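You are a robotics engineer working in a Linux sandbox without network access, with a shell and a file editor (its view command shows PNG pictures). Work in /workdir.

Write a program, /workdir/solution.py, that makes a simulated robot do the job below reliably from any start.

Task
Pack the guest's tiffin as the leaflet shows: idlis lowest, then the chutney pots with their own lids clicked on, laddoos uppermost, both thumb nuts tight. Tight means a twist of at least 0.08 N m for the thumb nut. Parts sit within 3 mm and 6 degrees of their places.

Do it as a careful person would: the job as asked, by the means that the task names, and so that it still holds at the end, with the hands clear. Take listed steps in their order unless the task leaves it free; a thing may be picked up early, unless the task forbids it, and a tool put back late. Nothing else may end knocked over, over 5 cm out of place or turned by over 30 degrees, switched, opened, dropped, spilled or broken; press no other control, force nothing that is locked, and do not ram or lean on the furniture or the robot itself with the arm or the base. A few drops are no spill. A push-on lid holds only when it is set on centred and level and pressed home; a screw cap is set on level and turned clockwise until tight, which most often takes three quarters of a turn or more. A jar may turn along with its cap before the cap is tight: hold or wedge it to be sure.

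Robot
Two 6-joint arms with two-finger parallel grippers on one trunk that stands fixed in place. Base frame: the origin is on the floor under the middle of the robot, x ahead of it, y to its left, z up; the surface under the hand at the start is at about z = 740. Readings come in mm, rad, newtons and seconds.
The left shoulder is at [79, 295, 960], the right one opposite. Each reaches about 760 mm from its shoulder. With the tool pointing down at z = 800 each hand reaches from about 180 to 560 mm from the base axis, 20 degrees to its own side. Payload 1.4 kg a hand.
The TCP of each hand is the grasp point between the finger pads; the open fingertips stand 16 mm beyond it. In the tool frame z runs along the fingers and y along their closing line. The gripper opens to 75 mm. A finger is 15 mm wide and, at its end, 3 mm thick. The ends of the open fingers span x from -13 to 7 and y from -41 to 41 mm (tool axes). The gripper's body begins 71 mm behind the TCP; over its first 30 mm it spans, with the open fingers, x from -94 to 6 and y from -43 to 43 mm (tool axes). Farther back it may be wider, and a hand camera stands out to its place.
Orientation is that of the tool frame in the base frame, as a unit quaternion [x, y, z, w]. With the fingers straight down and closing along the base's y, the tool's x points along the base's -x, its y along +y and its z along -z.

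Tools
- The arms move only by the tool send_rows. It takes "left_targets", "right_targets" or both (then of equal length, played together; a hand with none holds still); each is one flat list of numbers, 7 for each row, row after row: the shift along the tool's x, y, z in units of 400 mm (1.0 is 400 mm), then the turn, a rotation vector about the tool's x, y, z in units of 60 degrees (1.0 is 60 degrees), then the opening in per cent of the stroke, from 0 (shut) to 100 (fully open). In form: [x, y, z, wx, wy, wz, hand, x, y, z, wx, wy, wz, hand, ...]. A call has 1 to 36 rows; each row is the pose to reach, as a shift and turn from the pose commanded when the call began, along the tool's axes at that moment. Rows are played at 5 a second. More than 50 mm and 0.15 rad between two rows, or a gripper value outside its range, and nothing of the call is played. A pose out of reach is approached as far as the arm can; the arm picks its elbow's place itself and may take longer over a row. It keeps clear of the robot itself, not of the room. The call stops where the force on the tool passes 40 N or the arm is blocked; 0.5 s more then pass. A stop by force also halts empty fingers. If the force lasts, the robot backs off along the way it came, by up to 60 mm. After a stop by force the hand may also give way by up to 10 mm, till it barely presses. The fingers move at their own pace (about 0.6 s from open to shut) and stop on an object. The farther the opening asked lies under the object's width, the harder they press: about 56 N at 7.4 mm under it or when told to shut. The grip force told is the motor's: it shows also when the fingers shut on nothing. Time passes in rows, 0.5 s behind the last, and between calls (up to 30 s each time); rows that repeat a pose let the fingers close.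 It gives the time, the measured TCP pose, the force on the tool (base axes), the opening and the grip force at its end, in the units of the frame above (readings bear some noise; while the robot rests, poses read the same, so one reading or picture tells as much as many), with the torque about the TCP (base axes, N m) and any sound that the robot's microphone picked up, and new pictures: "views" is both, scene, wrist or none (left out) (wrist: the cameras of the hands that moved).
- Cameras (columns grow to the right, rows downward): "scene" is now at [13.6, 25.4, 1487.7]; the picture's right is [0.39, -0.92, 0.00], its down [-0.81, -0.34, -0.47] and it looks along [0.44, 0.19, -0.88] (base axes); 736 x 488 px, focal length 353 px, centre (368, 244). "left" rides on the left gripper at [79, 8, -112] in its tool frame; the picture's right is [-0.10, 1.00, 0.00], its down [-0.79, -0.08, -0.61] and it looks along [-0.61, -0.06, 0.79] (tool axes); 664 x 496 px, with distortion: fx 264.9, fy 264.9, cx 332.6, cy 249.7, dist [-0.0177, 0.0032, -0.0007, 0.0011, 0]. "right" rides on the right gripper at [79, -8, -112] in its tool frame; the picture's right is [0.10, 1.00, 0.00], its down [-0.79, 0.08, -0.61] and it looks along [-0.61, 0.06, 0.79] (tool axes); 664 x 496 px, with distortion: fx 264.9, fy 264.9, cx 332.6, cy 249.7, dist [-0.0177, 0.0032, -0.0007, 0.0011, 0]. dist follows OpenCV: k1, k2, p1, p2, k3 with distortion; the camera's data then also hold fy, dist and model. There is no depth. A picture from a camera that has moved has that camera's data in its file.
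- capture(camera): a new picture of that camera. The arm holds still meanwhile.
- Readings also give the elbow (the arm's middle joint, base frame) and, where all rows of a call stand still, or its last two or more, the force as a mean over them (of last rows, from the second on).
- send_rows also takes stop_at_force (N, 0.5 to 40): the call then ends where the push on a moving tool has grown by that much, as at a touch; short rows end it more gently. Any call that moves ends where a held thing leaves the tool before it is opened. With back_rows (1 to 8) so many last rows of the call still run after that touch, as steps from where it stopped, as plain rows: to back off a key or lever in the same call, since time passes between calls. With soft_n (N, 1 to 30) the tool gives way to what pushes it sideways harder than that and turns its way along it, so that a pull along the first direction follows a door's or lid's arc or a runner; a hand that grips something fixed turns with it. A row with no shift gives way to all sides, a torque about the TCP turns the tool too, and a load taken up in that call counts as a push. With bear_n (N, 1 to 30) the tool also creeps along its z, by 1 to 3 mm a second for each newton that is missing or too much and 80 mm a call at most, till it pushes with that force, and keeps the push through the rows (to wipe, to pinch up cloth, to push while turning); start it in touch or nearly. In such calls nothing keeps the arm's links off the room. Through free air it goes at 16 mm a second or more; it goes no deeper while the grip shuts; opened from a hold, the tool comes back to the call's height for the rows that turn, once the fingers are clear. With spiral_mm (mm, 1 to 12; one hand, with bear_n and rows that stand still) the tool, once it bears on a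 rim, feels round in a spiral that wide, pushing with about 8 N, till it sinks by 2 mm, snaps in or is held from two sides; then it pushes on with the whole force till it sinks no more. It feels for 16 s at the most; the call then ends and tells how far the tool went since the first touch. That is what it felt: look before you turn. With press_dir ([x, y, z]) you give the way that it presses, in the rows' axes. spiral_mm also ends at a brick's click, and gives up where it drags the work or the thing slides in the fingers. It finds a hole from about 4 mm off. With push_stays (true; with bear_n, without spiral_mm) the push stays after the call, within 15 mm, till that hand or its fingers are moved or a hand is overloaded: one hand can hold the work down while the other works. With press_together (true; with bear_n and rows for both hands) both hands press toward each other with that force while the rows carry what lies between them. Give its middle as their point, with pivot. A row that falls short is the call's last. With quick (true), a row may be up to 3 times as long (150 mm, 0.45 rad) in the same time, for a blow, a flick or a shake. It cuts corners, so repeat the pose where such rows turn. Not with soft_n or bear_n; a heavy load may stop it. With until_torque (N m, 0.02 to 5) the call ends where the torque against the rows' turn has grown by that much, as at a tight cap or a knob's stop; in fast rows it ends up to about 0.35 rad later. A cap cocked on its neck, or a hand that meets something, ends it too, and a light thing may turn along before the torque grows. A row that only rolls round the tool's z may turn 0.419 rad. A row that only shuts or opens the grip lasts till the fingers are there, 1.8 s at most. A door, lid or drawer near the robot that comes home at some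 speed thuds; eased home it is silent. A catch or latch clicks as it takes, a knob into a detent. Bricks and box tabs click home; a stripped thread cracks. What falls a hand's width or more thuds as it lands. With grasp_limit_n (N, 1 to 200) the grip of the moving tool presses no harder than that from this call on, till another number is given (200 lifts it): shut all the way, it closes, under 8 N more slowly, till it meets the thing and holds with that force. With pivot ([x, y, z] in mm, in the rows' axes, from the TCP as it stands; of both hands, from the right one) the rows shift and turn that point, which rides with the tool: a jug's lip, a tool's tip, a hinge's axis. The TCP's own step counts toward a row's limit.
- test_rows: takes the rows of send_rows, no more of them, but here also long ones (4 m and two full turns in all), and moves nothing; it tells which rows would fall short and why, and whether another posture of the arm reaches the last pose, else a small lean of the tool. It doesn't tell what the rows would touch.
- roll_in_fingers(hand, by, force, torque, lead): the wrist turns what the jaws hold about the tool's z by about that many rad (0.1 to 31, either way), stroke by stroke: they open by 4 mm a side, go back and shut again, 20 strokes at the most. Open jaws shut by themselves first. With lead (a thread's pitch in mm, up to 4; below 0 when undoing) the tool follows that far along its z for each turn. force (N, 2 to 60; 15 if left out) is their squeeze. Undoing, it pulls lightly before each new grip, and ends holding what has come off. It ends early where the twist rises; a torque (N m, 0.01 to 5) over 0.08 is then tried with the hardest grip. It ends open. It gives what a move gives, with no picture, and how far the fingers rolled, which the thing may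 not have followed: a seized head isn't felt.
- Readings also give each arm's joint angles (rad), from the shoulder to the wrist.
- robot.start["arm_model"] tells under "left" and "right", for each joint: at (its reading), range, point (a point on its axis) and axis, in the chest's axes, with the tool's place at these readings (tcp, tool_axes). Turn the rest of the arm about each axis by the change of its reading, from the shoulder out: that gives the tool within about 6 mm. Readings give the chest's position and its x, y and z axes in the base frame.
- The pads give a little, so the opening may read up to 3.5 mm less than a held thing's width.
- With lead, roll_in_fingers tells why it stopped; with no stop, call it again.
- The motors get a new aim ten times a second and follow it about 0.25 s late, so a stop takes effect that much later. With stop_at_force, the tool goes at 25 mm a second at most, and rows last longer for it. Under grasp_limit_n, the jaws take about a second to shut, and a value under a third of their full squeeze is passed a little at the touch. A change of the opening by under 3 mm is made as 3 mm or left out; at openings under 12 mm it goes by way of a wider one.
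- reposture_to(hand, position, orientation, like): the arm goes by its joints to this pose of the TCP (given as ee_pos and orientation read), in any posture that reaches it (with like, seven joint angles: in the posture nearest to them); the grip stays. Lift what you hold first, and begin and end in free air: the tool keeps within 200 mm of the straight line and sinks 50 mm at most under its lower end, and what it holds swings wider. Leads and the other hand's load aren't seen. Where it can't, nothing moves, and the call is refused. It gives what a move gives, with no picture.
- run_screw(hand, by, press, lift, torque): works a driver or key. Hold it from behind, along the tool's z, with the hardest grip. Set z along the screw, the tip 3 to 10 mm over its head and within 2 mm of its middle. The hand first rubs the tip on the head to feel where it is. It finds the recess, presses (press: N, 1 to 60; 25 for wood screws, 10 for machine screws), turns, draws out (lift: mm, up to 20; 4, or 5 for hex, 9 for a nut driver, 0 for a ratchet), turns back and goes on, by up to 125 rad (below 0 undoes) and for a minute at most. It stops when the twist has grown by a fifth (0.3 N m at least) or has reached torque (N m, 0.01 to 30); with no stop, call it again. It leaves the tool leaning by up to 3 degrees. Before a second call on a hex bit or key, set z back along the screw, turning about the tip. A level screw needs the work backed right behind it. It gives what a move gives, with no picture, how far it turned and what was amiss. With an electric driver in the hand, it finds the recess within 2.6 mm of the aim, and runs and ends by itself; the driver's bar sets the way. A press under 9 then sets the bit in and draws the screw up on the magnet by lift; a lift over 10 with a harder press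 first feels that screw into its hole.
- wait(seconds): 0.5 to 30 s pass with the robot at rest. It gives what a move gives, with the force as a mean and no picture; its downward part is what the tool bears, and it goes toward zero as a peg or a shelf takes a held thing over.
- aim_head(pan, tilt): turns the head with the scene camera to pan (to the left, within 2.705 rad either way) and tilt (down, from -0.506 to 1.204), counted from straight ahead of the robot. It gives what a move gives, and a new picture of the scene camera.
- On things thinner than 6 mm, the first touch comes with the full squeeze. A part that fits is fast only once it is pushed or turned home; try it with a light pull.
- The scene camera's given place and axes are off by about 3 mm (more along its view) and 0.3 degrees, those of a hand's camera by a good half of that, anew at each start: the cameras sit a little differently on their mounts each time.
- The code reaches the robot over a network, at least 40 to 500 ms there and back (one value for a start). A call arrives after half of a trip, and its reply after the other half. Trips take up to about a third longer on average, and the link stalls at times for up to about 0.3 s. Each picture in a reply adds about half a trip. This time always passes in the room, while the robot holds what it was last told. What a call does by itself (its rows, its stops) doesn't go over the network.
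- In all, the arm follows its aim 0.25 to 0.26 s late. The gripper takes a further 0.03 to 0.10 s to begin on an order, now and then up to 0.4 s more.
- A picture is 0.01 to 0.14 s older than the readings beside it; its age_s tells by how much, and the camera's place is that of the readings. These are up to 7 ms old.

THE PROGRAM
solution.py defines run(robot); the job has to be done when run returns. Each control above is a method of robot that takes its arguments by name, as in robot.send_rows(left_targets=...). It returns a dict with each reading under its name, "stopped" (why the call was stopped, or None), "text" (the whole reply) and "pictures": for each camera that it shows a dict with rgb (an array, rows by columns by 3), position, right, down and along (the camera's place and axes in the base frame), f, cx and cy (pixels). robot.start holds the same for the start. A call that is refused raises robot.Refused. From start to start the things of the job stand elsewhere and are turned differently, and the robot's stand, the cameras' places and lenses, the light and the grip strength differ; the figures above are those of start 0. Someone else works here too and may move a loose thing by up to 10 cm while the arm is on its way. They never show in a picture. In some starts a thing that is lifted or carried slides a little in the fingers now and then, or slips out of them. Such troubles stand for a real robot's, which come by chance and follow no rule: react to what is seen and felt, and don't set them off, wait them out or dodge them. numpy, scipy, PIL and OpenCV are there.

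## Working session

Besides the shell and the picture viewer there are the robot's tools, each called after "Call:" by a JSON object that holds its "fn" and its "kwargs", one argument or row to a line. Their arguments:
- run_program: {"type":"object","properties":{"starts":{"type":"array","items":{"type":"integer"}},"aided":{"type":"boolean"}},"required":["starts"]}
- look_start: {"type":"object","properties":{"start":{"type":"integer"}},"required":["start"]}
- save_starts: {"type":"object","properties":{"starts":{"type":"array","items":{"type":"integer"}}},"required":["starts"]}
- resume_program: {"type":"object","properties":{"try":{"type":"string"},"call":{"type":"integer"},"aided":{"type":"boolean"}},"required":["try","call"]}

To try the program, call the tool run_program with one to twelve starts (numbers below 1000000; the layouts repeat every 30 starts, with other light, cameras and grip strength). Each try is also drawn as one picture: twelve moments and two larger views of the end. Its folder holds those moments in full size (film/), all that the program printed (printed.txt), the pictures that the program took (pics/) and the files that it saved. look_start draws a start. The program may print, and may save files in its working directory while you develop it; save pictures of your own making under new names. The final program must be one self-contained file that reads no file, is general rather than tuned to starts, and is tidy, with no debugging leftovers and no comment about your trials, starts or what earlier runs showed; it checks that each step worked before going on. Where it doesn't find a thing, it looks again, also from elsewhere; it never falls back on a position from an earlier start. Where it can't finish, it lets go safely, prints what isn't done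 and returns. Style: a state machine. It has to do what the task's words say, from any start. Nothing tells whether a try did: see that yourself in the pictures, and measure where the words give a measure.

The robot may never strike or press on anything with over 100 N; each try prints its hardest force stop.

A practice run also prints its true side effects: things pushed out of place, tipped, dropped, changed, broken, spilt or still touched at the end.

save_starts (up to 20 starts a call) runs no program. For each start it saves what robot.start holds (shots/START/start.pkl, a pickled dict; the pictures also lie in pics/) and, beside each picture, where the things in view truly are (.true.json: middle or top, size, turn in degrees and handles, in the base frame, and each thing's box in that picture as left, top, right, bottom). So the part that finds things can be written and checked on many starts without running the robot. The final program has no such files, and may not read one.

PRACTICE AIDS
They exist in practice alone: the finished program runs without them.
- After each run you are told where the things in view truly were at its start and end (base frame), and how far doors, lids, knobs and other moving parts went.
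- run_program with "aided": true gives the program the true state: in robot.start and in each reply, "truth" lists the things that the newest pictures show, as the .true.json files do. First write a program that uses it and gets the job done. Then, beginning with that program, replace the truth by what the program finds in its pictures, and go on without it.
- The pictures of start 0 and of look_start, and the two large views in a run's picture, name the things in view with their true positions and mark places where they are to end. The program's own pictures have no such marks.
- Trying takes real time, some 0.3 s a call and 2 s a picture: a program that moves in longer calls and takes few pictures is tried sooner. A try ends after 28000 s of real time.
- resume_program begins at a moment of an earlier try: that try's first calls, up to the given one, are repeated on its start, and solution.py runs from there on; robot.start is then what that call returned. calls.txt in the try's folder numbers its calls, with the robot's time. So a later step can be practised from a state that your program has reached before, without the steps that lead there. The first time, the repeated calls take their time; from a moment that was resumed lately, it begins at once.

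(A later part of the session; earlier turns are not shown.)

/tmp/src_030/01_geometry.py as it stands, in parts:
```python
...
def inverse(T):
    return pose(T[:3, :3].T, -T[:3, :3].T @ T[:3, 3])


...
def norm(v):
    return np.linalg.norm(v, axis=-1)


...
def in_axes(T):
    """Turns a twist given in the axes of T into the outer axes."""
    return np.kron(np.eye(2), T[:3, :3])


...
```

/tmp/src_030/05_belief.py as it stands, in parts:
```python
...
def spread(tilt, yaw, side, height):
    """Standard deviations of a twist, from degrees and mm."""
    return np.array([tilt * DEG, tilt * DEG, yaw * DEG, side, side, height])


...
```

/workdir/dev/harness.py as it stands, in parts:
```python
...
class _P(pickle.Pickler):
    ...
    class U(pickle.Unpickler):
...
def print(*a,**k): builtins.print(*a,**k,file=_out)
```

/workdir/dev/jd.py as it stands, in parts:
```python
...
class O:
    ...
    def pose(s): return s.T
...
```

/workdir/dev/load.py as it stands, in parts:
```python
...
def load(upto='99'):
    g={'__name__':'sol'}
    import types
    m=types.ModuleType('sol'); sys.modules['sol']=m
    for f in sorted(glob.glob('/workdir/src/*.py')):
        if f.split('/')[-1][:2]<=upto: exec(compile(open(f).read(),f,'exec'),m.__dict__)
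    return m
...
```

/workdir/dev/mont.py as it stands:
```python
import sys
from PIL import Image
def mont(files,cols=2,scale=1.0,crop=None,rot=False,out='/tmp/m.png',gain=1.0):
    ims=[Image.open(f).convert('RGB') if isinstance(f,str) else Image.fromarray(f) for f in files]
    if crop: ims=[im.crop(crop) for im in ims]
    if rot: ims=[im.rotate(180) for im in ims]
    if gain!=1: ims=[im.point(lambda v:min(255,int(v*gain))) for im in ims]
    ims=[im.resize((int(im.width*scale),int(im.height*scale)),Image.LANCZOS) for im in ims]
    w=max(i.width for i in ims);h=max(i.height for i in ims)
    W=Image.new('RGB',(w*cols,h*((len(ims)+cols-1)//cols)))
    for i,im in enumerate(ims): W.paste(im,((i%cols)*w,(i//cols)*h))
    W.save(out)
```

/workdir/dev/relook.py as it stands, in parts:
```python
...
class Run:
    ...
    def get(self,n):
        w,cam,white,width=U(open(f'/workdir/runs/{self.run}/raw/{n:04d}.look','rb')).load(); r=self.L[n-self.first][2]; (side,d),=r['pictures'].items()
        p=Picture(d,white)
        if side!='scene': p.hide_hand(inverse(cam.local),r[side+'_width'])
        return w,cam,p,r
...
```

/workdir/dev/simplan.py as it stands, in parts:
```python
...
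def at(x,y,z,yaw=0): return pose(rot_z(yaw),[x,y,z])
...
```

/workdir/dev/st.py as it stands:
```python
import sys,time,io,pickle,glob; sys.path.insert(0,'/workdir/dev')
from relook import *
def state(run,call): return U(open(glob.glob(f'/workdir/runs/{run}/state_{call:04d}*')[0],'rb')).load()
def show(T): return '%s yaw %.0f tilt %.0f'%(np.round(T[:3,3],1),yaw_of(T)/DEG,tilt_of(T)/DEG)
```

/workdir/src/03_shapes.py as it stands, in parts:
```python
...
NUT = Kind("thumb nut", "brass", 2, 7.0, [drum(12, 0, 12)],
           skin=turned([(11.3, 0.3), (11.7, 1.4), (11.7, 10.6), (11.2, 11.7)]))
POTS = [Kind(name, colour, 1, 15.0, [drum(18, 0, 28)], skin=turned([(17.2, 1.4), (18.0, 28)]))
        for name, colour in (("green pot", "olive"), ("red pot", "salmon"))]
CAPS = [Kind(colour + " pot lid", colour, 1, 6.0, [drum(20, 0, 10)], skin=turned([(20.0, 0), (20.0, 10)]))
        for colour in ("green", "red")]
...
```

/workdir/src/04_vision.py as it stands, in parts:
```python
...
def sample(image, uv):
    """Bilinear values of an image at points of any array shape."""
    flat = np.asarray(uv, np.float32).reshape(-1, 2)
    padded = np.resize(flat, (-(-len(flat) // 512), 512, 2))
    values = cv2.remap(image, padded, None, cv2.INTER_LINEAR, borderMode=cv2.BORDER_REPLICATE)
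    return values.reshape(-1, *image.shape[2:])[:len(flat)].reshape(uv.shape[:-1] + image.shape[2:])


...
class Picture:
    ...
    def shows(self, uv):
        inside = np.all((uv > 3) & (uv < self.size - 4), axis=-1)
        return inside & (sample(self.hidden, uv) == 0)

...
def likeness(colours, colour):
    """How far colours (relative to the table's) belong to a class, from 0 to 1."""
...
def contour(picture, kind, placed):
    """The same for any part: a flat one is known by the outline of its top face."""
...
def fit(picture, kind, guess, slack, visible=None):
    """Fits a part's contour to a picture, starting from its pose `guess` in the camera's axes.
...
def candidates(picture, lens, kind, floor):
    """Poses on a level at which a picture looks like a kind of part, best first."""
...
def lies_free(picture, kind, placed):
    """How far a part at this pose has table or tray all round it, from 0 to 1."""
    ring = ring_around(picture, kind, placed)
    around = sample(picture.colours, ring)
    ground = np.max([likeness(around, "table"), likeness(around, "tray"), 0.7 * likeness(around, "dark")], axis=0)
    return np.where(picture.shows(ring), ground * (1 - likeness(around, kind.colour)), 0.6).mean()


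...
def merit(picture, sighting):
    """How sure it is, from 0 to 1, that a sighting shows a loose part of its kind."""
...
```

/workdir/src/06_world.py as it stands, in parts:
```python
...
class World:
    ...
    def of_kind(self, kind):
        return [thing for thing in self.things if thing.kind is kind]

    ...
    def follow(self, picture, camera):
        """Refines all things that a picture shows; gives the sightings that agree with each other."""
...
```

```bash
cd /workdir && export OMP_NUM_THREADS=1 && cat dev/rep2.py dev/relook.py; cat src/04_vision.py
```

```text
# unaided replay of a survey log
import sys,time; sys.path.insert(0,'/workdir/dev')
from load import *; import load as LD; sol=LD.load('06'); from sol import *
from mont import mont
NAMES={'tiffin frame':FRAME,'tiffin tin':TIN,'tiffin lid':LID,'tiffin handle':HANDLE,'small idli':IDLI,'laddoo':LADDOO,'thumb nut':NUT,'green chutney pot':POTS[0],'red chutney pot':POTS[1],'green pot lid':CAPS[0],'red pot lid':CAPS[1]}
def roomimg(w):
    r=w.room; im=np.dstack([(r.tall<0)*200+(r.low<0)*55,(r.tray<0)*200+r.bare*55,(r.low<0)*200]).astype(np.uint8)
    for t in w.things: im[footprint(t.kind,t.pose(),PLAN)]=255
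    im[int((r.front-PLAN[0,0,0])/CELL)]=255
    return im[::-1,::-1].copy()
def replay(run,upto=99,verbose=True):
    L=log(run); w=World(); hands={s:Hand(w,L[0][2],s) for s in SIDES}; head=Head(w)
    for s in SIDES: hands[s].find_fingers(Picture(L[0][2]['pictures'][s]))
    for i,(n,k,r) in enumerate(L[:upto]):
        if 'left_ee_pos' in r:
            for h in hands.values(): h.read(r)
        for c in r.get('pictures',{}) if i else []:
            t=time.time(); e=head if c=='scene' else hands[c]; p=e.picture(r)
            f=w.follow(p,e.camera); t1=time.time(); dbt=[t.kind.name for t in w.things if t.doubted]
            d=w.discover(p,e.camera,w.unaccounted()) if norm(e.camera.doubt()[:3])<1.2*DEG else {}
            if c=='scene': w.room.take_in(p,e.camera.pose())
            E=[min([t.pose()[:2,3]-q['centre'][:2] for t in w.of_kind(NAMES[q['name']])],key=norm) for q in L[0][2]['truth'] if q['name'] in NAMES and w.of_kind(NAMES[q['name']])]; E=np.array([e for e in E if norm(e)<45])
            hc=head.camera.local
            if verbose==2: print(i,c,len(f),len(d),'mean',E.mean(0),'sd',E.std(0),'head',rotvec(hc[:3,:3])/DEG,hc[:3,3],'doubt',w.things[0].doubt()[3:], np.r_[hands[c].linkage.errors[:6]/DEG,hands[c].linkage.errors[12:]] if c!='scene' else '')
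            elif verbose: print(i,c,len(f),'doubt',dbt,'new',[t.kind.name for t in d] if len(d)<8 else len(d),'missing',[t.kind.name for t in w.missing],'%.1f+%.1fs'%(t1-t,time.time()-t1))
        if i==4: w.room.work_out(w.things)
    T=[r['truth'] for n,k,r in L[:upto] if 'truth' in r][-1]
    print(run,'errors',np.array([min([norm(t.pose()[:2,3]-q['centre'][:2]) for t in w.of_kind(NAMES[q['name']])]+[99]) for q in L[0][2]['truth'] if q['name'] in NAMES]).round(1))
    return w
if __name__=='__main__':
    mont([roomimg(replay(r,26 if r[:3]=='013' else 99,int(sys.argv[1]))) for r in sys.argv[2:]],cols=2)
import sys,time,io,pickle; sys.path.insert(0,'/workdir/dev')
from load import *; import load as LD; sol=LD.load(); from sol import *
NAMES={'tiffin frame':FRAME,'tiffin tin':TIN,'tiffin lid':LID,'tiffin handle':HANDLE,'small idli':IDLI,'laddoo':LADDOO,'thumb nut':NUT,'green chutney pot':POTS[0],'red chutney pot':POTS[1]}
class U(pickle.Unpickler):
    def persistent_load(self,k): return None if k[0]=='robot' else getattr(sol,k[1]) if k[0]=='class' else {q.name:q for q in [*KINDS,*CLOSED.values()]}[k[1]]
class Run:
    def __init__(self,run):
        self.run=run; self.L=log(run); self.first=0
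        try: self.first=int(open(f'/workdir/runs/{run}/first.txt').read())
        except OSError: pass
    def get(self,n):
        w,cam,white,width=U(open(f'/workdir/runs/{self.run}/raw/{n:04d}.look','rb')).load(); r=self.L[n-self.first][2]; (side,d),=r['pictures'].items()
        p=Picture(d,white)
        if side!='scene': p.hide_hand(inverse(cam.local),r[side+'_width'])
        return w,cam,p,r
def overlay(p,cam,things,found={},scale=2):
    im=cv2.resize(np.clip(p.rgb*130/np.percentile(p.rgb,70),0,255).astype(np.uint8),None,fx=scale,fy=scale,interpolation=cv2.INTER_CUBIC)
    for t in things:
        Z=t.seen_from(cam)[0]
        if Z[2,3]<40: continue
        P,uv,n=contour(p,t.kind,Z); uv=uv[p.shows(uv)]
        for a in uv: cv2.circle(im,tuple(((a+.5)*scale*16).astype(int)-8),10,(255,255,0) if t in found else (255,0,0),-1,cv2.LINE_AA,4)
    return im


# ------------------------------------------------------------------ pictures

# For each colour: its hue (blueness + j greenness, relative to the table) and how far that may be off.
HUES = {"table": (0j, 0.06), "tray": (0.2 + 0.57j, 0.13), "steel": (0.29 - 0.03j, 0.11), "white": (0.14 - 0.02j, 0.07),
        "orange": (-1.02 + 0.13j, 0.1), "brass": (-0.6 + 0.17j, 0.09), "salmon": (-0.66 - 0.25j, 0.07),
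        "red": (-1.02 - 0.59j, 0.11), "olive": (-0.03 + 0.43j, 0.09), "green": (0.3 + 0.6j, 0.09),
        "ivory": (0.14 - 0.02j, 0.07)}
# The weights of red, green and blue that make its edges stand out, and that of an edge of any sort.
EDGES = {"dark": (-0.1, -0.1, -0.1, 0), "steel": (-1, 0, 1, 0.1), "white": (0, 0, 0, 0.3), "ivory": (3.7, 0.18, -3.34, 0),
         "orange": (0.4, 0, -0.4, 0.1), "brass": (0.5, 0, -0.5, 0.1),
         "salmon": (0.6, -0.6, 0, 0.18), "red": (0.6, -0.6, 0, 0.18),
         "olive": (-0.35, 0.7, -0.35, 0.18), "green": (-0.35, 0.7, -0.35, 0.18)}


def sample(image, uv):
    """Bilinear values of an image at points of any array shape."""
    flat = np.asarray(uv, np.float32).reshape(-1, 2)
    padded = np.resize(flat, (-(-len(flat) // 512), 512, 2))
    values = cv2.remap(image, padded, None, cv2.INTER_LINEAR, borderMode=cv2.BORDER_REPLICATE)
    return values.reshape(-1, *image.shape[2:])[:len(flat)].reshape(uv.shape[:-1] + image.shape[2:])


def step_up(values, low, high):
    return np.clip((values - low) / (high - low), 0, 1)


class Picture:
    """One picture with its lens, its colours relative to the table's, and what the hand hides."""

    def __init__(self, data, white=None):
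        self.rgb = np.asarray(data["rgb"], np.float32)
        self.focal = np.array([data["f"], data.get("fy", data["f"])], float)
        self.middle = np.array([data["cx"], data["cy"]], float)
        self.lens = np.array(data.get("dist", np.zeros(5)), float)
        axes = Rotation.from_matrix(np.c_[data["right"], data["down"], data["along"]])
        self.given = pose(axes.as_matrix(), data["position"])
        self.size = np.array(self.rgb.shape[1::-1])
        self.hidden = np.zeros(self.rgb.shape[:2], np.uint8)
        self.white = self.table_colour() if white is None else white
        self.colours = cv2.GaussianBlur(self.rgb, (0, 0), 0.7) / self.white.astype(np.float32)
        self.light = self.colours.mean(axis=2)

    def project(self, points):
        """Pixels of points given in the camera's axes."""
        depth = np.maximum(points[..., 2], 0.3 * norm(points))
        x, y = points[..., 0] / depth, points[..., 1] / depth
        k1, k2, p1, p2, k3 = self.lens
        r2 = x * x + y * y
        gain = 1 + r2 * (k1 + r2 * (k2 + r2 * k3))
        bent = np.stack([x * gain + 2 * p1 * x * y + p2 * (r2 + 2 * x * x),
                         y * gain + 2 * p2 * x * y + p1 * (r2 + 2 * y * y)], axis=-1)
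        return bent * self.focal + self.middle

    def shows(self, uv):
        inside = np.all((uv > 3) & (uv < self.size - 4), axis=-1)
        return inside & (sample(self.hidden, uv) == 0)

    def hide(self, points, margin=4):
        """Marks the convex body around these points (camera axes) as hiding what is behind it."""
        hull = cv2.convexHull(np.round(self.project(points)).astype(np.int32))
        cv2.fillConvexPoly(self.hidden, hull, 255)
        cv2.polylines(self.hidden, [hull], True, 255, 2 * margin + 1)

    def hide_hand(self, tool, width):
        """Marks what the hand hides, given the tool's pose in the camera's axes."""
        for upper, lower in itertools.pairwise(FINGER[:, 0]):
            for side in (1, -1):
                slab = np.vstack([finger_section(upper, width), finger_section(lower, width)])
                self.hide(carry(tool, slab * [1, side, 1]), 2)
        self.hide(carry(tool, list(itertools.product(*HAND_BOXES[0].T))))

    def table_colour(self):
        """The commonest colour where the table must be, scaled so that the table's light is 100."""
        x, y = np.meshgrid(np.arange(300, 700, 8.0), np.arange(-450, 550, 8.0))
        uv = self.project(carry(inverse(self.given), np.c_[x.ravel(), y.ravel(), np.full(x.size, TABLE_Z)]))
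        seen = sample(cv2.GaussianBlur(self.rgb, (0, 0), 1.5), uv[self.shows(uv)])
        seen = seen[(seen.mean(axis=1) > 45) & (seen.max(axis=1) < 250)]
        hues = seen / seen.mean(axis=1, keepdims=True)
        hue, light = np.array([1.02, 1.03, 0.95]), 100.0
        for reach in (0.12, 0.08, 0.05, 0.04, 0.04):
            near = norm(hues - hue) < reach
            if near.sum() > 20:
                hue, light = np.median(hues[near], axis=0), np.median(seen[near].mean(axis=1))
        return hue * light / 100


def contrast(colour, inside, outside):
    """How well a part of this colour shows where its edge runs between these two."""
    *weights, plain = EDGES[colour]
    return np.maximum((inside - outside) @ np.array(weights, np.float32), plain * norm(inside - outside))


def likeness(colours, colour):
    """How far colours (relative to the table's) belong to a class, from 0 to 1."""
    r, g, b = np.moveaxis(colours, -1, 0)
    light = (r + g + b) / 3 + 3
    if colour == "dark":
        return step_up(light, 62, 48) * step_up(b - r, -6, 0)
    hue, (own, tolerance) = ((b - r) + 1j * (g - (r + b) / 2)) / light, HUES[colour]
    if abs(own) < 0.4:
        return step_up(np.abs(hue - own), 2 * tolerance, tolerance) * step_up(light, *((40, 60) if own else (8, 20)))
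    off = (hue - own) * abs(own) / own      # sheen pales a strong colour more than it shifts it
    return step_up(np.hypot(0.4 * off.real, off.imag), 2 * tolerance, tolerance) * step_up(light, 8, 20)


def silhouette(picture, skin, placed):
    """Points of a convex body's edge as seen (part axes), their pixels and the outward normals there."""
    uv = picture.project(carry(placed, skin))
    corners = cv2.convexHull(uv.astype(np.float32), returnPoints=False)[:, 0]
    corners = np.r_[corners, corners[0]]
    length = np.r_[0, np.cumsum(norm(np.diff(uv[corners], axis=0)))]
    stations = np.linspace(0, length[-1], 48, endpoint=False)
    points = np.stack([np.interp(stations, length, column) for column in skin[corners].T], axis=1)
    uv = picture.project(carry(placed, points))
    across = (np.roll(uv, -1, axis=0) - np.roll(uv, 1, axis=0))[:, ::-1] * [1, -1]
    across *= (np.sign(np.sum(across * (uv - uv.mean(axis=0)), axis=1)) / (norm(across) + 1e-9))[:, None]
    return points, uv, across


def contour(picture, kind, placed):
    """The same for any part: a flat one is known by the outline of its top face."""
    if kind.outline is None:
        return silhouette(picture, kind.skin, placed)
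    points, normals, along = np.hsplit(kind.outline, 3)
    uv, ahead, out = (picture.project(carry(placed, p)) for p in (points, points + 0.2 * along, points + 0.2 * normals))
    across = (ahead - uv)[:, ::-1] * [1, -1]
    across *= (np.sign(np.sum(across * (out - uv), axis=1)) / (norm(across) + 1e-9))[:, None]
    return points, uv, across


def find_edges(picture, colour, uv, normals, reach):
    """For each contour point, the offset along its normal at which the colour ends, and if it is clear."""
    offsets = np.arange(-reach - 1, reach + 1.1, 0.5)
    line = uv[:, None] + offsets[:, None] * normals[:, None]
    aside = normals[:, None, ::-1] * [1, -1]
    profile = sum(sample(picture.colours, line + k * aside) for k in (-1, 0, 1)) / 3
    drop = contrast(colour, profile[:, :-2], profile[:, 2:])
    offsets = offsets[1:-1]
    peaks = (drop[:, 1:-1] >= drop[:, :-2]) & (drop[:, 1:-1] >= drop[:, 2:])
    best = 1 + np.argmax(peaks * drop[:, 1:-1] * np.exp(-0.5 * (offsets[1:-1] / reach) ** 2), axis=1)
    rows = np.arange(len(uv))
    before, top, after = drop[rows, best - 1], drop[rows, best], drop[rows, best + 1]
    found = offsets[best] + 0.25 * np.clip((after - before) / (2 * top - before - after + 1e-6), -1, 1)
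    return found, peaks[rows, best - 1] & (top > 0.6 + 0.02 * sample(picture.light, uv))


@dataclass
class Sighting:
    """A part's pose in a camera's axes.  For a twist t away from it the misfit is root @ t - pull."""
    kind: Kind
    placed: np.ndarray
    root: np.ndarray
    pull: np.ndarray
    seen: float         # share of the contour that was in view
    support: float      # share of that which the picture bears out
    fill: float         # how well the colour inside suits
    ends: float         # the support of its ears alone, which tell how it is turned; 0.5 if none show


def in_view(picture, kind, placed, visible):
    """The part of a contour that a picture shows, and what share that is."""
    points, uv, normals = contour(picture, kind, placed)
    shown = picture.shows(uv) & picture.shows(uv + 3 * normals)
    if visible is not None:
        shown &= visible(carry(placed, points))
    return points[shown], uv[shown], normals[shown], shown.mean()


def seek(picture, contours, origin, slack, tries=300):
    """The twist about `origin`, of covariance `slack`, that lays contours best on the edges of their colours.

    Each contour is a colour, points in the camera's axes and their normals in the picture.
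    """
    chance = np.random.default_rng(0)
    firmness, middle, scatter = np.linalg.inv(slack), np.zeros(6), slack
    for count in (3 * tries, tries, tries, tries, tries):
        twists = np.vstack([middle, chance.multivariate_normal(middle, scatter, count, method="eigh")])
        turns = Rotation.from_rotvec(twists[:, :3]).as_matrix().transpose(0, 2, 1)
        drops = []
        for colour, points, normals in contours:
            uv = picture.project((points - origin) @ turns + origin + twists[:, None, 3:])
            span = np.clip(0.3 * norm(uv.std(axis=0)).mean(), 1.5, 5.0) * normals
            drop = contrast(colour, sample(picture.colours, uv - span), sample(picture.colours, uv + span))
            drops.append(np.clip(drop / (sample(picture.light, uv) + 20), -0.12, 0.12) * picture.shows(uv))
        score = np.hstack(drops).mean(axis=1) / 0.12 - 0.006 * np.sum(twists @ firmness * twists, axis=1)
        best = twists[np.argsort(-score)[:12]]
        middle, scatter = best[0], (best - best[0]).T @ (best - best[0]) / 12 + 0.1 * scatter
    return middle


def fit(picture, kind, guess, slack, visible=None):
    """Fits a part's contour to a picture, starting from its pose `guess` in the camera's axes.

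    slack is the covariance of that guess as a twist; visible tells which points nothing hides.
    """
    if guess[2, 3] < 40:
        return None
    points, uv, normals, seen = in_view(picture, kind, guess, visible)
    if len(points) < 12:
        return None
    some = slice(None, None, 1 + len(points) // 50)
    start = seek(picture, [(kind.colour, carry(guess, points[some]), normals[some])], guess[:3, 3], slack, 150)
    placed, firmness = nudged(guess, start), np.linalg.inv(slack)
    for window, tolerance in ((4, 3.0), (3, 2.0), (2, 1.4), (2, 1.2)):
        points, uv, normals, seen = in_view(picture, kind, placed, visible)
        if len(points) < 12:
            return None
        offsets, clear = find_edges(picture, kind.colour, uv, normals, window)
        at = carry(placed, points)
        slopes = np.stack([np.sum((picture.project(at + 0.1 * e) - uv) * normals, axis=1) / 0.1
                           for e in np.eye(3)], axis=1)
        turns = np.cross(at - placed[:3, 3], slopes)
        if kind.skin is not None:
            turns -= np.outer(turns @ placed[:3, 2], placed[:3, 2])
        J = np.c_[turns, slopes, np.ones(len(at))]
        prior = np.pad(firmness, (0, 1))
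        prior[6, 6] = 1 / 0.3 ** 2
        back = np.r_[twist_between(placed, guess), 0]
        step = np.zeros(7)
        for limit in (2 * tolerance, 1.4 * tolerance, tolerance):
            weights = clear * np.clip(1 - ((offsets - J @ step) / limit) ** 2, 0, 1) ** 2 / 0.5 ** 2
            step = np.linalg.solve(J.T @ (J * weights[:, None]) + prior, J.T @ (weights * offsets) + prior @ back)
        placed = nudged(placed, step[:6])
    misfit = offsets - J[:, :6] @ step[:6] - np.clip(step[6], -0.5, 0.5)
    good = clear & (np.abs(misfit) < 0.9)
    if good.sum() < 10:
        return None
    # Errors that all points share (blur, a slightly wrong model) bound what a contour can tell.
    shared = np.c_[0.3 * J[:, 6], 0.15 * normals, 0.5 * DEG * J[:, :3], 0.15 * J[:, 3:6]]
    root_weights = np.sqrt(weights)[:, None]
    A, B = np.c_[J[:, :6], offsets - J[:, :6] @ step[:6]] * root_weights, shared * root_weights
    normal = A.T @ A - A.T @ B @ np.linalg.solve(B.T @ B + np.eye(B.shape[1]), B.T @ A)
    values, vectors = np.linalg.eigh(normal[:6, :6])
    keep = values > 1e-3
    root = (vectors[:, keep] * np.sqrt(values[keep])).T
    pull = vectors[:, keep].T @ normal[:6, 6] / np.sqrt(values[keep])
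    fill = likeness(sample(picture.colours, uv - 2 * normals), kind.colour).mean()
    ends = good[np.abs(points[:, 0]) > PLATE_RADIUS + 1]
    return Sighting(kind, placed, root, pull, seen, good.mean(), fill, ends.mean() if len(ends) > 11 else 0.5)


# The table's plan, in square cells.
CELL = 2.5
PLAN = np.dstack(np.meshgrid(np.arange(140, 860, CELL), np.arange(-600, 820, CELL), indexing="ij"))


def cells(xy):
    """Column and row in the plan."""
    return (xy - PLAN[0, 0])[..., ::-1] / CELL


def plan_view(picture, lens, z):
    """The picture's colours laid out on a level plane, and where that is in view."""
    uv = picture.project(carry(inverse(lens), np.dstack([PLAN, np.full(PLAN.shape[:2], z)])))
    return sample(picture.colours, uv), picture.shows(uv)


def square(size):
    return np.ones((2 * int(size / CELL / 2) + 1,) * 2, np.uint8)


def footprint(kind, placed, xy, margin=0.0):
    """Which of these places a part covers, seen from above."""
    return np.any([norm(xy - carry(placed, [x, 0, 0])[:2]) < radius + margin for x, _, radius, *_ in kind.drums], axis=0)


@functools.cache
def stencil(kind, yaw):
    """Weighs the inside of a part's edge against its surroundings."""
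    span = CELL * np.arange(-int(kind.radius / CELL) - 7, int(kind.radius / CELL) + 8)
    xy, placed = np.dstack(np.meshgrid(span, span, indexing="ij")), pose(rot_z(yaw), np.zeros(3))
    inner, outer = (footprint(kind, placed, xy, high) & ~footprint(kind, placed, xy, low)
                    for low, high in ((-12, -1.5), (4, 11)))
    return (inner / inner.sum() - outer / outer.sum()).astype(np.float32)


def candidates(picture, lens, kind, floor):
    """Poses on a level at which a picture looks like a kind of part, best first."""
    colours, shown = plan_view(picture, lens, floor + kind.face)
    like = np.where(shown, likeness(colours, kind.colour), 0.25).astype(np.float32)
    yaws = np.arange(0, 180, 10) * DEG if kind.skin is None else [0.0]
    scores = np.array([cv2.filter2D(like, -1, stencil(kind, yaw)) for yaw in yaws])
    best = scores.max(axis=0) * shown * (norm(PLAN - lens[:2, 3]) < 1.8 * (lens[2, 3] - floor)) * (PLAN[..., 0] > 160)
    for _ in range(kind.count + 5):
        at = np.unravel_index(np.argmax(best), best.shape)
        if best[at] < 0.35:
            return
        yield pose(rot_z(yaws[np.argmax(scores[:, at[0], at[1]])]), [*PLAN[at], floor])
        cv2.circle(best, (int(at[1]), int(at[0])), int((15 + kind.radius) / CELL), 0, -1)


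def ring_around(picture, kind, placed):
    _, uv, normals = silhouette(picture, kind.skin if kind.outline is None else kind.outline[:, :3], placed)
    return uv + (2 + 5 * picture.focal[0] / placed[2, 3]) * normals


def floor_under(picture, sighting):
    """The height of what a sighted part lies on."""
    around = sample(picture.colours, ring_around(picture, sighting.kind, sighting.placed))
    return TRAY_Z if likeness(around, "tray").mean() > (0.2 if sighting.kind.food else 0.7) else TABLE_Z


def lies_free(picture, kind, placed):
    """How far a part at this pose has table or tray all round it, from 0 to 1."""
    ring = ring_around(picture, kind, placed)
    around = sample(picture.colours, ring)
    ground = np.max([likeness(around, "table"), likeness(around, "tray"), 0.7 * likeness(around, "dark")], axis=0)
    return np.where(picture.shows(ring), ground * (1 - likeness(around, kind.colour)), 0.6).mean()


def hinted(picture, kind, placed):
    """Whether a round part's colour is where it should be, even if its edges are too faint to tell."""
    uv = contour(picture, kind, placed)[1]
    uv = 0.7 * uv + 0.3 * uv.mean(axis=0)
    return np.sum(picture.shows(uv) * (likeness(sample(picture.colours, uv), kind.colour) - 0.5)) > 0


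def merit(picture, sighting):
    """How sure it is, from 0 to 1, that a sighting shows a loose part of its kind."""
    kind, placed = sighting.kind, sighting.placed
    sure = sighting.support * step_up(sighting.fill, 0.1, 0.6) * step_up(lies_free(picture, kind, placed), 0.35, 0.7)
    if kind in (FRAME, LID):
        points = np.vstack([arc(0, kind.face + 2, radius, spacing=radius / 2)[:, :3] for radius in (4, 40)])
        middle, rest = np.split(sample(picture.light, picture.project(carry(placed, points))), 2)
        knob = step_up(np.median(middle) / (np.median(rest) + 1), 0.9, 0.7)
        sure *= min(1.0, 1.15 * knob) if kind is LID else 1 - knob
    return sure * step_up(sighting.seen, 0.45, 0.8)
```

```bash
cd /workdir && ls runs/029_start87 | head -40; cat dev/mo.py; ls runs | tr '\n' ' '
```

```text
calls.txt
film
film.png
log.pkl
o_0006_0survey.jpg
o_0008_0survey.jpg
o_0010_0survey.jpg
o_0012_0survey.jpg
o_0014_0survey.jpg
o_0017_0survey.jpg
o_0019_0survey.jpg
o_0021_0survey.jpg
o_0023_0survey.jpg
o_0025_0survey.jpg
o_0030_0search.jpg
o_0032_0search.jpg
o_0034_0search.jpg
o_0036_0search.jpg
o_0038_0search.jpg
o_0041_0search.jpg
o_0043_0search.jpg
o_0045_0search.jpg
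o_0047_0search.jpg
o_0049_0search.jpg
o_0053_0fetch.jpg
o_0055_0fetch.jpg
o_0060_0fetch.jpg
o_0062_0set_aside.jpg
o_0064_0set_aside.jpg
o_0069_0set_aside.jpg
o_0072_0fetch.jpg
o_0074_0fetch.jpg
o_0079_0fetch.jpg
o_0081_0put_in.jpg
o_0083_0put_in.jpg
o_0085_0put_in.jpg
o_0090_0check.jpg
o_0093_0check.jpg
o_0096_1fetch.jpg
o_0098_1fetch.jpg
import sys,glob; sys.path.insert(0,'/workdir/dev')
from mont import mont
run=sys.argv[1]; fs=[glob.glob(f'/workdir/runs/{run}/o_{int(n):04d}*.jpg')[0] for n in sys.argv[2:] if n.isdigit()]
kw=dict(cols=2,scale=0.65,crop=(0,0,1328,720))
for a in sys.argv[2:]:
    if '=' in a: k,v=a.split('='); kw[k]=eval(v)
mont(fs,**kw)
003_start9 004_start0 005_start2 006_start0 006_start13 006_start3 007_start0 008_start0 009_start0 009_start14 009_start2 009_start21 009_start28 009_start7 010_start0 010_start2 011_start2 012_start28 013_start28 014_start20 015_start0 015_start21 016_start0 016_start2 016_start21 016_start7 017_start0 018_start21 019_start2 020_start2 021_start0 021_start20 021_start21 021_start7 022_start7 023_start0 024_start1 024_start10 024_start14 024_start19 024_start22 024_start23 024_start26 024_start29 025_start0 025_start19 025_start20 025_start22 025_start7 026_start30 026_start31 026_start33 026_start37 026_start40 026_start44 026_start49 026_start50 026_start52 026_start53 026_start56 026_start59 027_start11 027_start12 027_start13 027_start2 027_start4 027_start5 027_start6 027_start8 027_start9 028_start15 028_start16 028_start17 028_start18 028_start21 028_start24 028_start25 028_start27 028_start28 029_start62 029_start64 029_start65 029_start69 029_start73 029_start76 029_start77 029_start78 029_start84 029_start85 029_start87 029_start88 030_start100 030_start101 030_start102 030_start104 030_start105 030_start109 030_start90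 030_start91 030_start93 030_start96 030_start97 030_start98 
```

```bash
cd /workdir/dev && export OMP_NUM_THREADS=1 && python3 mo.py 029_start87 10 12 14 23 "crop=(0,0,1328,992)" scale=0.55; sed -n 1,14p ../runs/028_start27/out.txt | cut -c1-160; python3 - <<'E'
from st import *
for run in ('028_start27','029_start87'):
    fs=sorted(glob.glob(f'/workdir/runs/{run}/state_*'))
    j=U(open(fs[0],'rb')).load(); print(run,fs[0],[t.kind.name for t in j.world.missing],[show(t.pose()) for t in j.world.of_kind(POTS[0])])
    j=U(open(fs[-1],'rb')).load(); print(run,fs[-1],[t.kind.name for t in j.world.missing],[show(t.pose()) for t in j.world.of_kind(POTS[0])])
E
```

```text
#0 == survey step 0 frame
  #6 look 10
  #8 look 5
  #10 look 14
  #12 look 9
  #14 look 14
  #17 look 9
  #19 look 4
  #21 look 5
  #23 look 12
  #25 look 11
#25 == choose step 0 frame
   plan left green pot lid [312.5 -54.  739.9] yaw -0.1 tilt 0.0 pitch 0 to [325. 210. 740.] yaw 0.0 tilt 0.0 2.1s
END clock 73.3 cpu 12 real 119
028_start27 /workdir/runs/028_start27/state_0025_0choose.pkl [] ['[198.7  17.  740. ] yaw -0 tilt 0']
028_start27 /workdir/runs/028_start27/state_0025_0choose.pkl [] ['[198.7  17.  740. ] yaw -0 tilt 0']
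029_start87 /workdir/runs/029_start87/state_0049_0choose.pkl ['green pot'] []
029_start87 /workdir/runs/029_start87/state_0331_4choose.pkl ['green pot'] []
```

View /tmp/m.png

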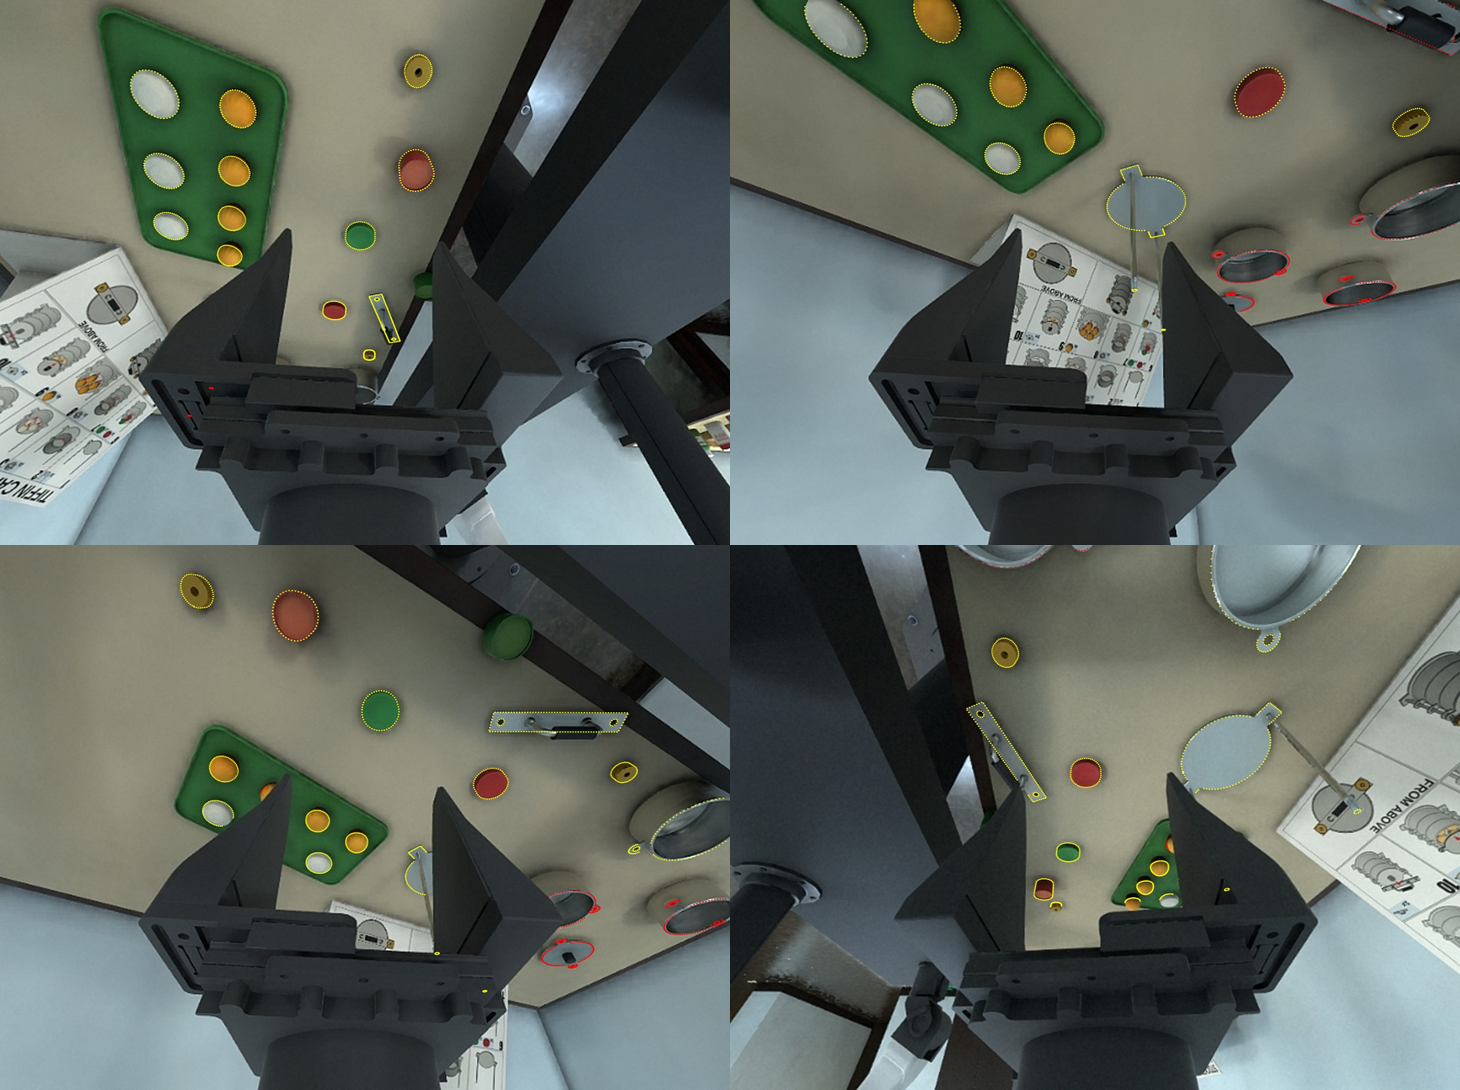

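```bash
cd /workdir/dev && export OMP_NUM_THREADS=1 && cat > gp2.py <<'E'
from st import *
def probe(run,n,kind,at):
    R=Run(run); w,cam,p,r=R.get(n); w.follow(p,cam); lens=cam.pose(); root=in_axes(inverse(lens))*spread(0.4,8,5,3)
    c=[T for T in candidates(p,lens,kind,kind.floor) if norm(T[:2,3]-at)<25]
    T=c[0] if c else pose(np.eye(3),[*at,kind.floor])
    s=fit(p,kind,inverse(lens)@T,root@root.T)
    uv=contour(p,kind,inverse(lens)@T)[1]; uv=0.6*uv+0.4*uv.mean(0); col=sample(p.colours,uv); r_,g,b=col.T; l=(r_+g+b)/3+3; hue=((b-r_)+1j*(g-(r_+b)/2))/l
    print(run,n,'cand',len(c),'free %.2f'%lies_free(p,kind,inverse(lens)@T),'hue',np.round(np.median(hue.real),2),np.round(np.median(hue.imag),2),'light %.0f'%np.median(l),'like %.2f'%likeness(col,kind.colour).mean(), s and 'sup %.2f seen %.2f fill %.2f free %.2f merit %.2f'%(s.support,s.seen,s.fill,lies_free(p,kind,s.placed),merit(p,s)), s and (lens@s.placed)[:3,3].round(1))
if __name__=='__main__':
  for n in (10,14,23,34,38,47): probe('029_start87',n,POTS[0],np.array([198,16.]))
  for n in (10,14,23): probe('028_start27',n,POTS[0],np.array([198,16.]))
E
python3 gp2.py; diff /tmp/src_030/04_vision.py ../src/04_vision.py | head -20
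```

```text
029_start87 10 cand 1 free 0.61 hue 0.07 0.44 light 30 like 0.49 sup 0.96 seen 0.56 fill 0.40 free 0.70 merit 0.18 [198.2  19.7 736. ]
029_start87 14 cand 1 free 0.73 hue 0.02 0.43 light 43 like 1.00 sup 0.98 seen 1.00 fill 0.17 free 0.76 merit 0.14 [200.   16.6 740.6]
029_start87 23 cand 0 free 0.44 hue 0.27 -0.02 light 27 like 0.00 None None
029_start87 34 cand 0 free 0.60 hue 0.05 0.02 light 61 like 0.04 None None
029_start87 38 cand 0 free 0.60 hue 0.02 0.02 light 58 like 0.16 None None
029_start87 47 cand 0 free 0.60 hue 0.03 0.02 light 57 like 0.11 None None
028_start27 10 cand 1 free 0.63 hue 0.05 0.43 light 33 like 0.56 sup 1.00 seen 0.58 fill 0.48 free 0.68 merit 0.27 [196.7  20.9 736.1]
028_start27 14 cand 1 free 0.72 hue 0.02 0.41 light 43 like 1.00 sup 0.98 seen 1.00 fill 0.26 free 0.76 merit 0.32 [198.8  17.3 740.8]
028_start27 23 cand 0 free 0.47 hue 0.32 -0.01 light 26 like 0.00 None None
8c8,9
<         "red": (-1.02 - 0.59j, 0.11), "olive": (-0.03 + 0.43j, 0.09), "green": (0.3 + 0.6j, 0.09)}
---
>         "red": (-1.02 - 0.59j, 0.11), "olive": (-0.03 + 0.43j, 0.09), "green": (0.3 + 0.6j, 0.09),
>         "ivory": (0.14 - 0.02j, 0.07)}
10c11
< EDGES = {"dark": (-0.1, -0.1, -0.1, 0), "steel": (-1, 0, 1, 0.1), "white": (0, 0, 0, 0.3),
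---
> EDGES = {"dark": (-0.1, -0.1, -0.1, 0), "steel": (-1, 0, 1, 0.1), "white": (0, 0, 0, 0.3), "ivory": (3.7, 0.18, -3.34, 0),
```

```bash
cd /workdir/dev && export OMP_NUM_THREADS=1 && cat > gp3.py <<'E'
from st import *
import os
def one(run):
    R=Run(run); fs=sorted(glob.glob(f'/workdir/runs/{run}/state_*')); j=U(open(fs[0],'rb')).load(); known=[(t.kind,t.pose()[:2,3]) for t in j.world.things]
    if j.world.missing: known.append((POTS[0],np.array([198,16.])))
    best={}; false=[]
    for n in (6,8,10,12,14,17,21,23,25):
        if not os.path.exists(f'/workdir/runs/{run}/raw/{n:04d}.look'): continue
        w,cam,p,r=R.get(n); w.follow(p,cam); lens=cam.pose(); root=in_axes(inverse(lens))*spread(0.4,8,5,3)
        for kind in (NUT,*POTS,*CAPS):
            for T in candidates(p,lens,kind,kind.floor):
                if lies_free(p,kind,inverse(lens)@T)<=0.4: continue
                s=fit(p,kind,inverse(lens)@T,root@root.T)
                if not s: continue
                m0=merit(p,s); uv=contour(p,kind,s.placed)[1]; uv=0.65*uv+0.35*uv.mean(0); uv=uv[p.shows(uv)]
                f0=s.fill; s.fill=max(f0,likeness(sample(p.colours,uv),kind.colour).mean() if len(uv) else 0); m1=merit(p,s); at=(lens@s.placed)[:2,3]
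                d,i=min((norm(at-q),i) for i,(k,q) in enumerate(known))
                if d<20 and known[i][0] is kind: b=best.setdefault(i,[[],[]]); b[0].append(m0); b[1].append(m1)
                elif m1>0.4: false.append('%s on %s #%d %.2f>%.2f'%(kind.name,known[i][0].name if d<25 else at.round(),n,m0,m1))
    o=['%s %s %s>%s'%(known[i][0].name,known[i][1].round(),np.round(sorted(b[0])[::-1][:2],2),np.round(sorted(b[1])[::-1][:2],2)) for i,b in best.items() if sorted(b[0]+[0])[-2]<0.8]
    return run,o,false
if __name__=='__main__':
    from multiprocessing import Pool
    for r in Pool(2).imap(one,sys.argv[1:]): print(*r,flush=True)
E
time python3 gp3.py $(cd ../runs; ls -d 029_* 030_* 026_start{50,52,53,56,59} 028_start27)
```

```text
026_start50 [] ['green pot lid on [595. -74.] #17 0.44>0.46', 'red pot lid on red pot #25 0.49>0.49']
026_start52 ['green pot [ 700. -198.] [0.79 0.66]>[0.79 0.73]'] ['green pot lid on [ 465. -156.] #23 0.41>0.41', 'green pot lid on green pot #25 0.33>0.61']
026_start53 [] ['red pot lid on red pot #14 0.67>0.67', 'green pot lid on [581. -89.] #17 0.45>0.45', 'red pot lid on red pot #25 0.20>0.57']
026_start56 [] ['red pot lid on red pot #23 0.28>0.68']
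026_start59 [] ['red pot lid on red pot #6 0.50>0.50', 'green pot lid on [590. -23.] #17 0.48>0.48']
028_start27 ['green pot [199.  17.] [0.32 0.27]>[0.98 0.27]'] ['green pot lid on [590.  -6.] #17 0.62>0.62', 'red pot lid on red pot #23 0.42>0.59', 'red pot lid on red pot #25 0.50>0.50']
029_start62 ['green pot [244. 179.] [1.   0.64]>[1.   0.84]', 'red pot [ 215. -207.] [1.]>[1.]', 'red pot lid [201. -67.] [1.   0.68]>[1.   0.68]'] []
029_start64 [] ['red pot lid on red pot #10 0.38>0.40', 'red pot lid on red pot #23 0.30>0.45']
029_start65 [] ['green pot lid on [560. -71.] #17 0.42>0.52']
029_start69 [] ['red pot lid on red pot #10 0.54>0.54', 'green pot lid on [ 482. -321.] #14 0.22>0.44', 'green pot lid on [611. -97.] #17 0.50>0.50', 'green pot lid on laddoo #23 0.30>0.41', 'red pot lid on red pot #23 0.29>0.42']
029_start73 [] ['red pot lid on red pot #6 0.49>0.49', 'red pot lid on red pot #12 0.69>0.69', 'red pot lid on red pot #14 0.65>0.65', 'green pot lid on [532. -49.] #17 0.43>0.43', 'red pot lid on red pot #17 0.31>0.42', 'green pot lid on [417. -28.] #23 0.38>0.60', 'red pot lid on red pot #25 0.44>0.44']
029_start76 [] ['red pot lid on red pot #6 0.51>0.51', 'green pot lid on [527. -27.] #17 0.40>0.40', 'red pot lid on red pot #23 0.42>0.42']
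029_start77 [] ['green pot lid on [598. -70.] #17 0.46>0.62', 'red pot lid on red pot #25 0.47>0.47']
029_start78 [] ['red pot lid on red pot #6 0.55>0.55', 'red pot lid on red pot #10 0.43>0.43', 'green pot lid on [539. -20.] #17 0.47>0.47']
029_start84 ['red pot [ 219. -242.] [0.87 0.76]>[1.   0.92]'] []
029_start85 ['green pot [ 244. -177.] [0.77 0.6 ]>[1.  0.7]'] []
029_start87 ['green pot [198.  16.] [0.18 0.14]>[0.98 0.2 ]', 'red pot [ 269. -163.] [0.98 0.75]>[0.98 0.79]'] ['green pot lid on [591.  -5.] #17 0.48>0.48', 'red pot lid on red pot #25 0.51>0.51']
029_start88 [] ['green pot lid on laddoo #8 0.41>0.41', 'red pot lid on red pot #10 0.52>0.52', 'green pot lid on [ 574. -118.] #17 0.44>0.44', 'red pot lid on red pot #23 0.43>0.54', 'green pot lid on [ 574. -119.] #25 0.44>0.44', 'red pot lid on red pot #25 0.48>0.48']
030_start100 [] ['red pot lid on red pot #10 0.58>0.58', 'green pot lid on [ 487. -205.] #14 0.41>0.41', 'green pot lid on [603.  26.] #17 0.58>0.58', 'red pot lid on red pot #23 0.40>0.52', 'red pot lid on red pot #25 0.65>0.65']
030_start101 ['thumb nut [244. 268.] [0.85 0.64]>[0.85 0.65]'] ['red pot lid on red pot #14 0.55>0.55', 'red pot lid on red pot #25 0.27>0.55']
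030_start102 ['red pot [ 433. -375.] [1.   0.57]>[1. 1.]', 'green pot [267. -19.] [0.85 0.77]>[1.   0.82]'] ['red pot lid on red pot #8 0.48>0.48', 'red pot lid on red pot #14 0.60>0.60', 'green pot lid on [585. -42.] #17 0.58>0.58', 'red pot lid on red pot #25 0.49>0.60']
030_start104 [] ['red pot lid on red pot #6 0.49>0.49', 'red pot lid on red pot #14 0.45>0.45', 'green pot lid on [585. -38.] #17 0.47>0.47', 'green pot lid on [467. -51.] #23 0.32>0.41']
030_start105 [] ['green pot lid on [ 581. -143.] #17 0.41>0.41', 'green pot lid on [ 582. -142.] #25 0.45>0.45', 'green pot lid on laddoo #25 0.34>0.41']
030_start109 ['green pot lid [ 221. -320.] [0.88]>[0.88]', 'green pot [277. 204.] [0.94 0.79]>[0.94 0.81]', 'red pot [261.  73.] [1.  0.8]>[1.  0.8]', 'red pot lid [ 186. -128.] [0.98]>[0.98]'] ['red pot lid on red pot #10 0.42>0.46', 'green pot lid on [538. -71.] #17 0.46>0.46']
030_start90 ['red pot lid [236.  22.] [1.   0.68]>[1.   0.92]'] ['red pot lid on red pot #10 0.46>0.46', 'green pot lid on [538. -14.] #17 0.44>0.44', 'red pot lid on red pot #23 0.35>0.44', 'red pot lid on red pot #25 0.42>0.42']
030_start91 ['red pot [ 267. -141.] [1.   0.79]>[1.   0.92]'] ['green pot lid on [ 538. -206.] #14 0.20>0.40', 'green pot lid on [643.  30.] #23 0.49>0.49', 'green pot lid on [642.  29.] #25 0.43>0.43']
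030_start93 ['red pot lid [223. -43.] [1.   0.74]>[1.   0.74]'] ['green pot lid on [578. -30.] #17 0.41>0.41', 'green pot lid on [577. -29.] #25 0.40>0.40']
030_start96 ['green pot [587.  72.] [0.86 0.79]>[0.86 0.81]', 'red pot [ 274. -200.] [1.  0.7]>[1.   0.94]'] ['green pot lid on [ 460. -243.] #14 0.36>0.40', 'green pot lid on [575. -12.] #17 0.44>0.44', 'red pot lid on red pot #23 0.72>0.72', 'red pot lid on red pot #25 0.41>0.41']
030_start97 [] ['red pot lid on red pot #6 0.46>0.46', 'red pot lid on red pot #8 0.48>0.48', 'green pot lid on [ 533. -188.] #14 0.44>0.50', 'red pot lid on red pot #14 0.49>0.49', 'green pot lid on [655.  38.] #17 0.52>0.52', 'green pot lid on [654.  40.] #23 0.48>0.48']
030_start98 [] ['red pot lid on red pot #10 0.46>0.46', 'green pot lid on [537.   8.] #17 0.45>0.45']
real	1m19.091s
user	2m27.393s
sys	0m5.188s
```

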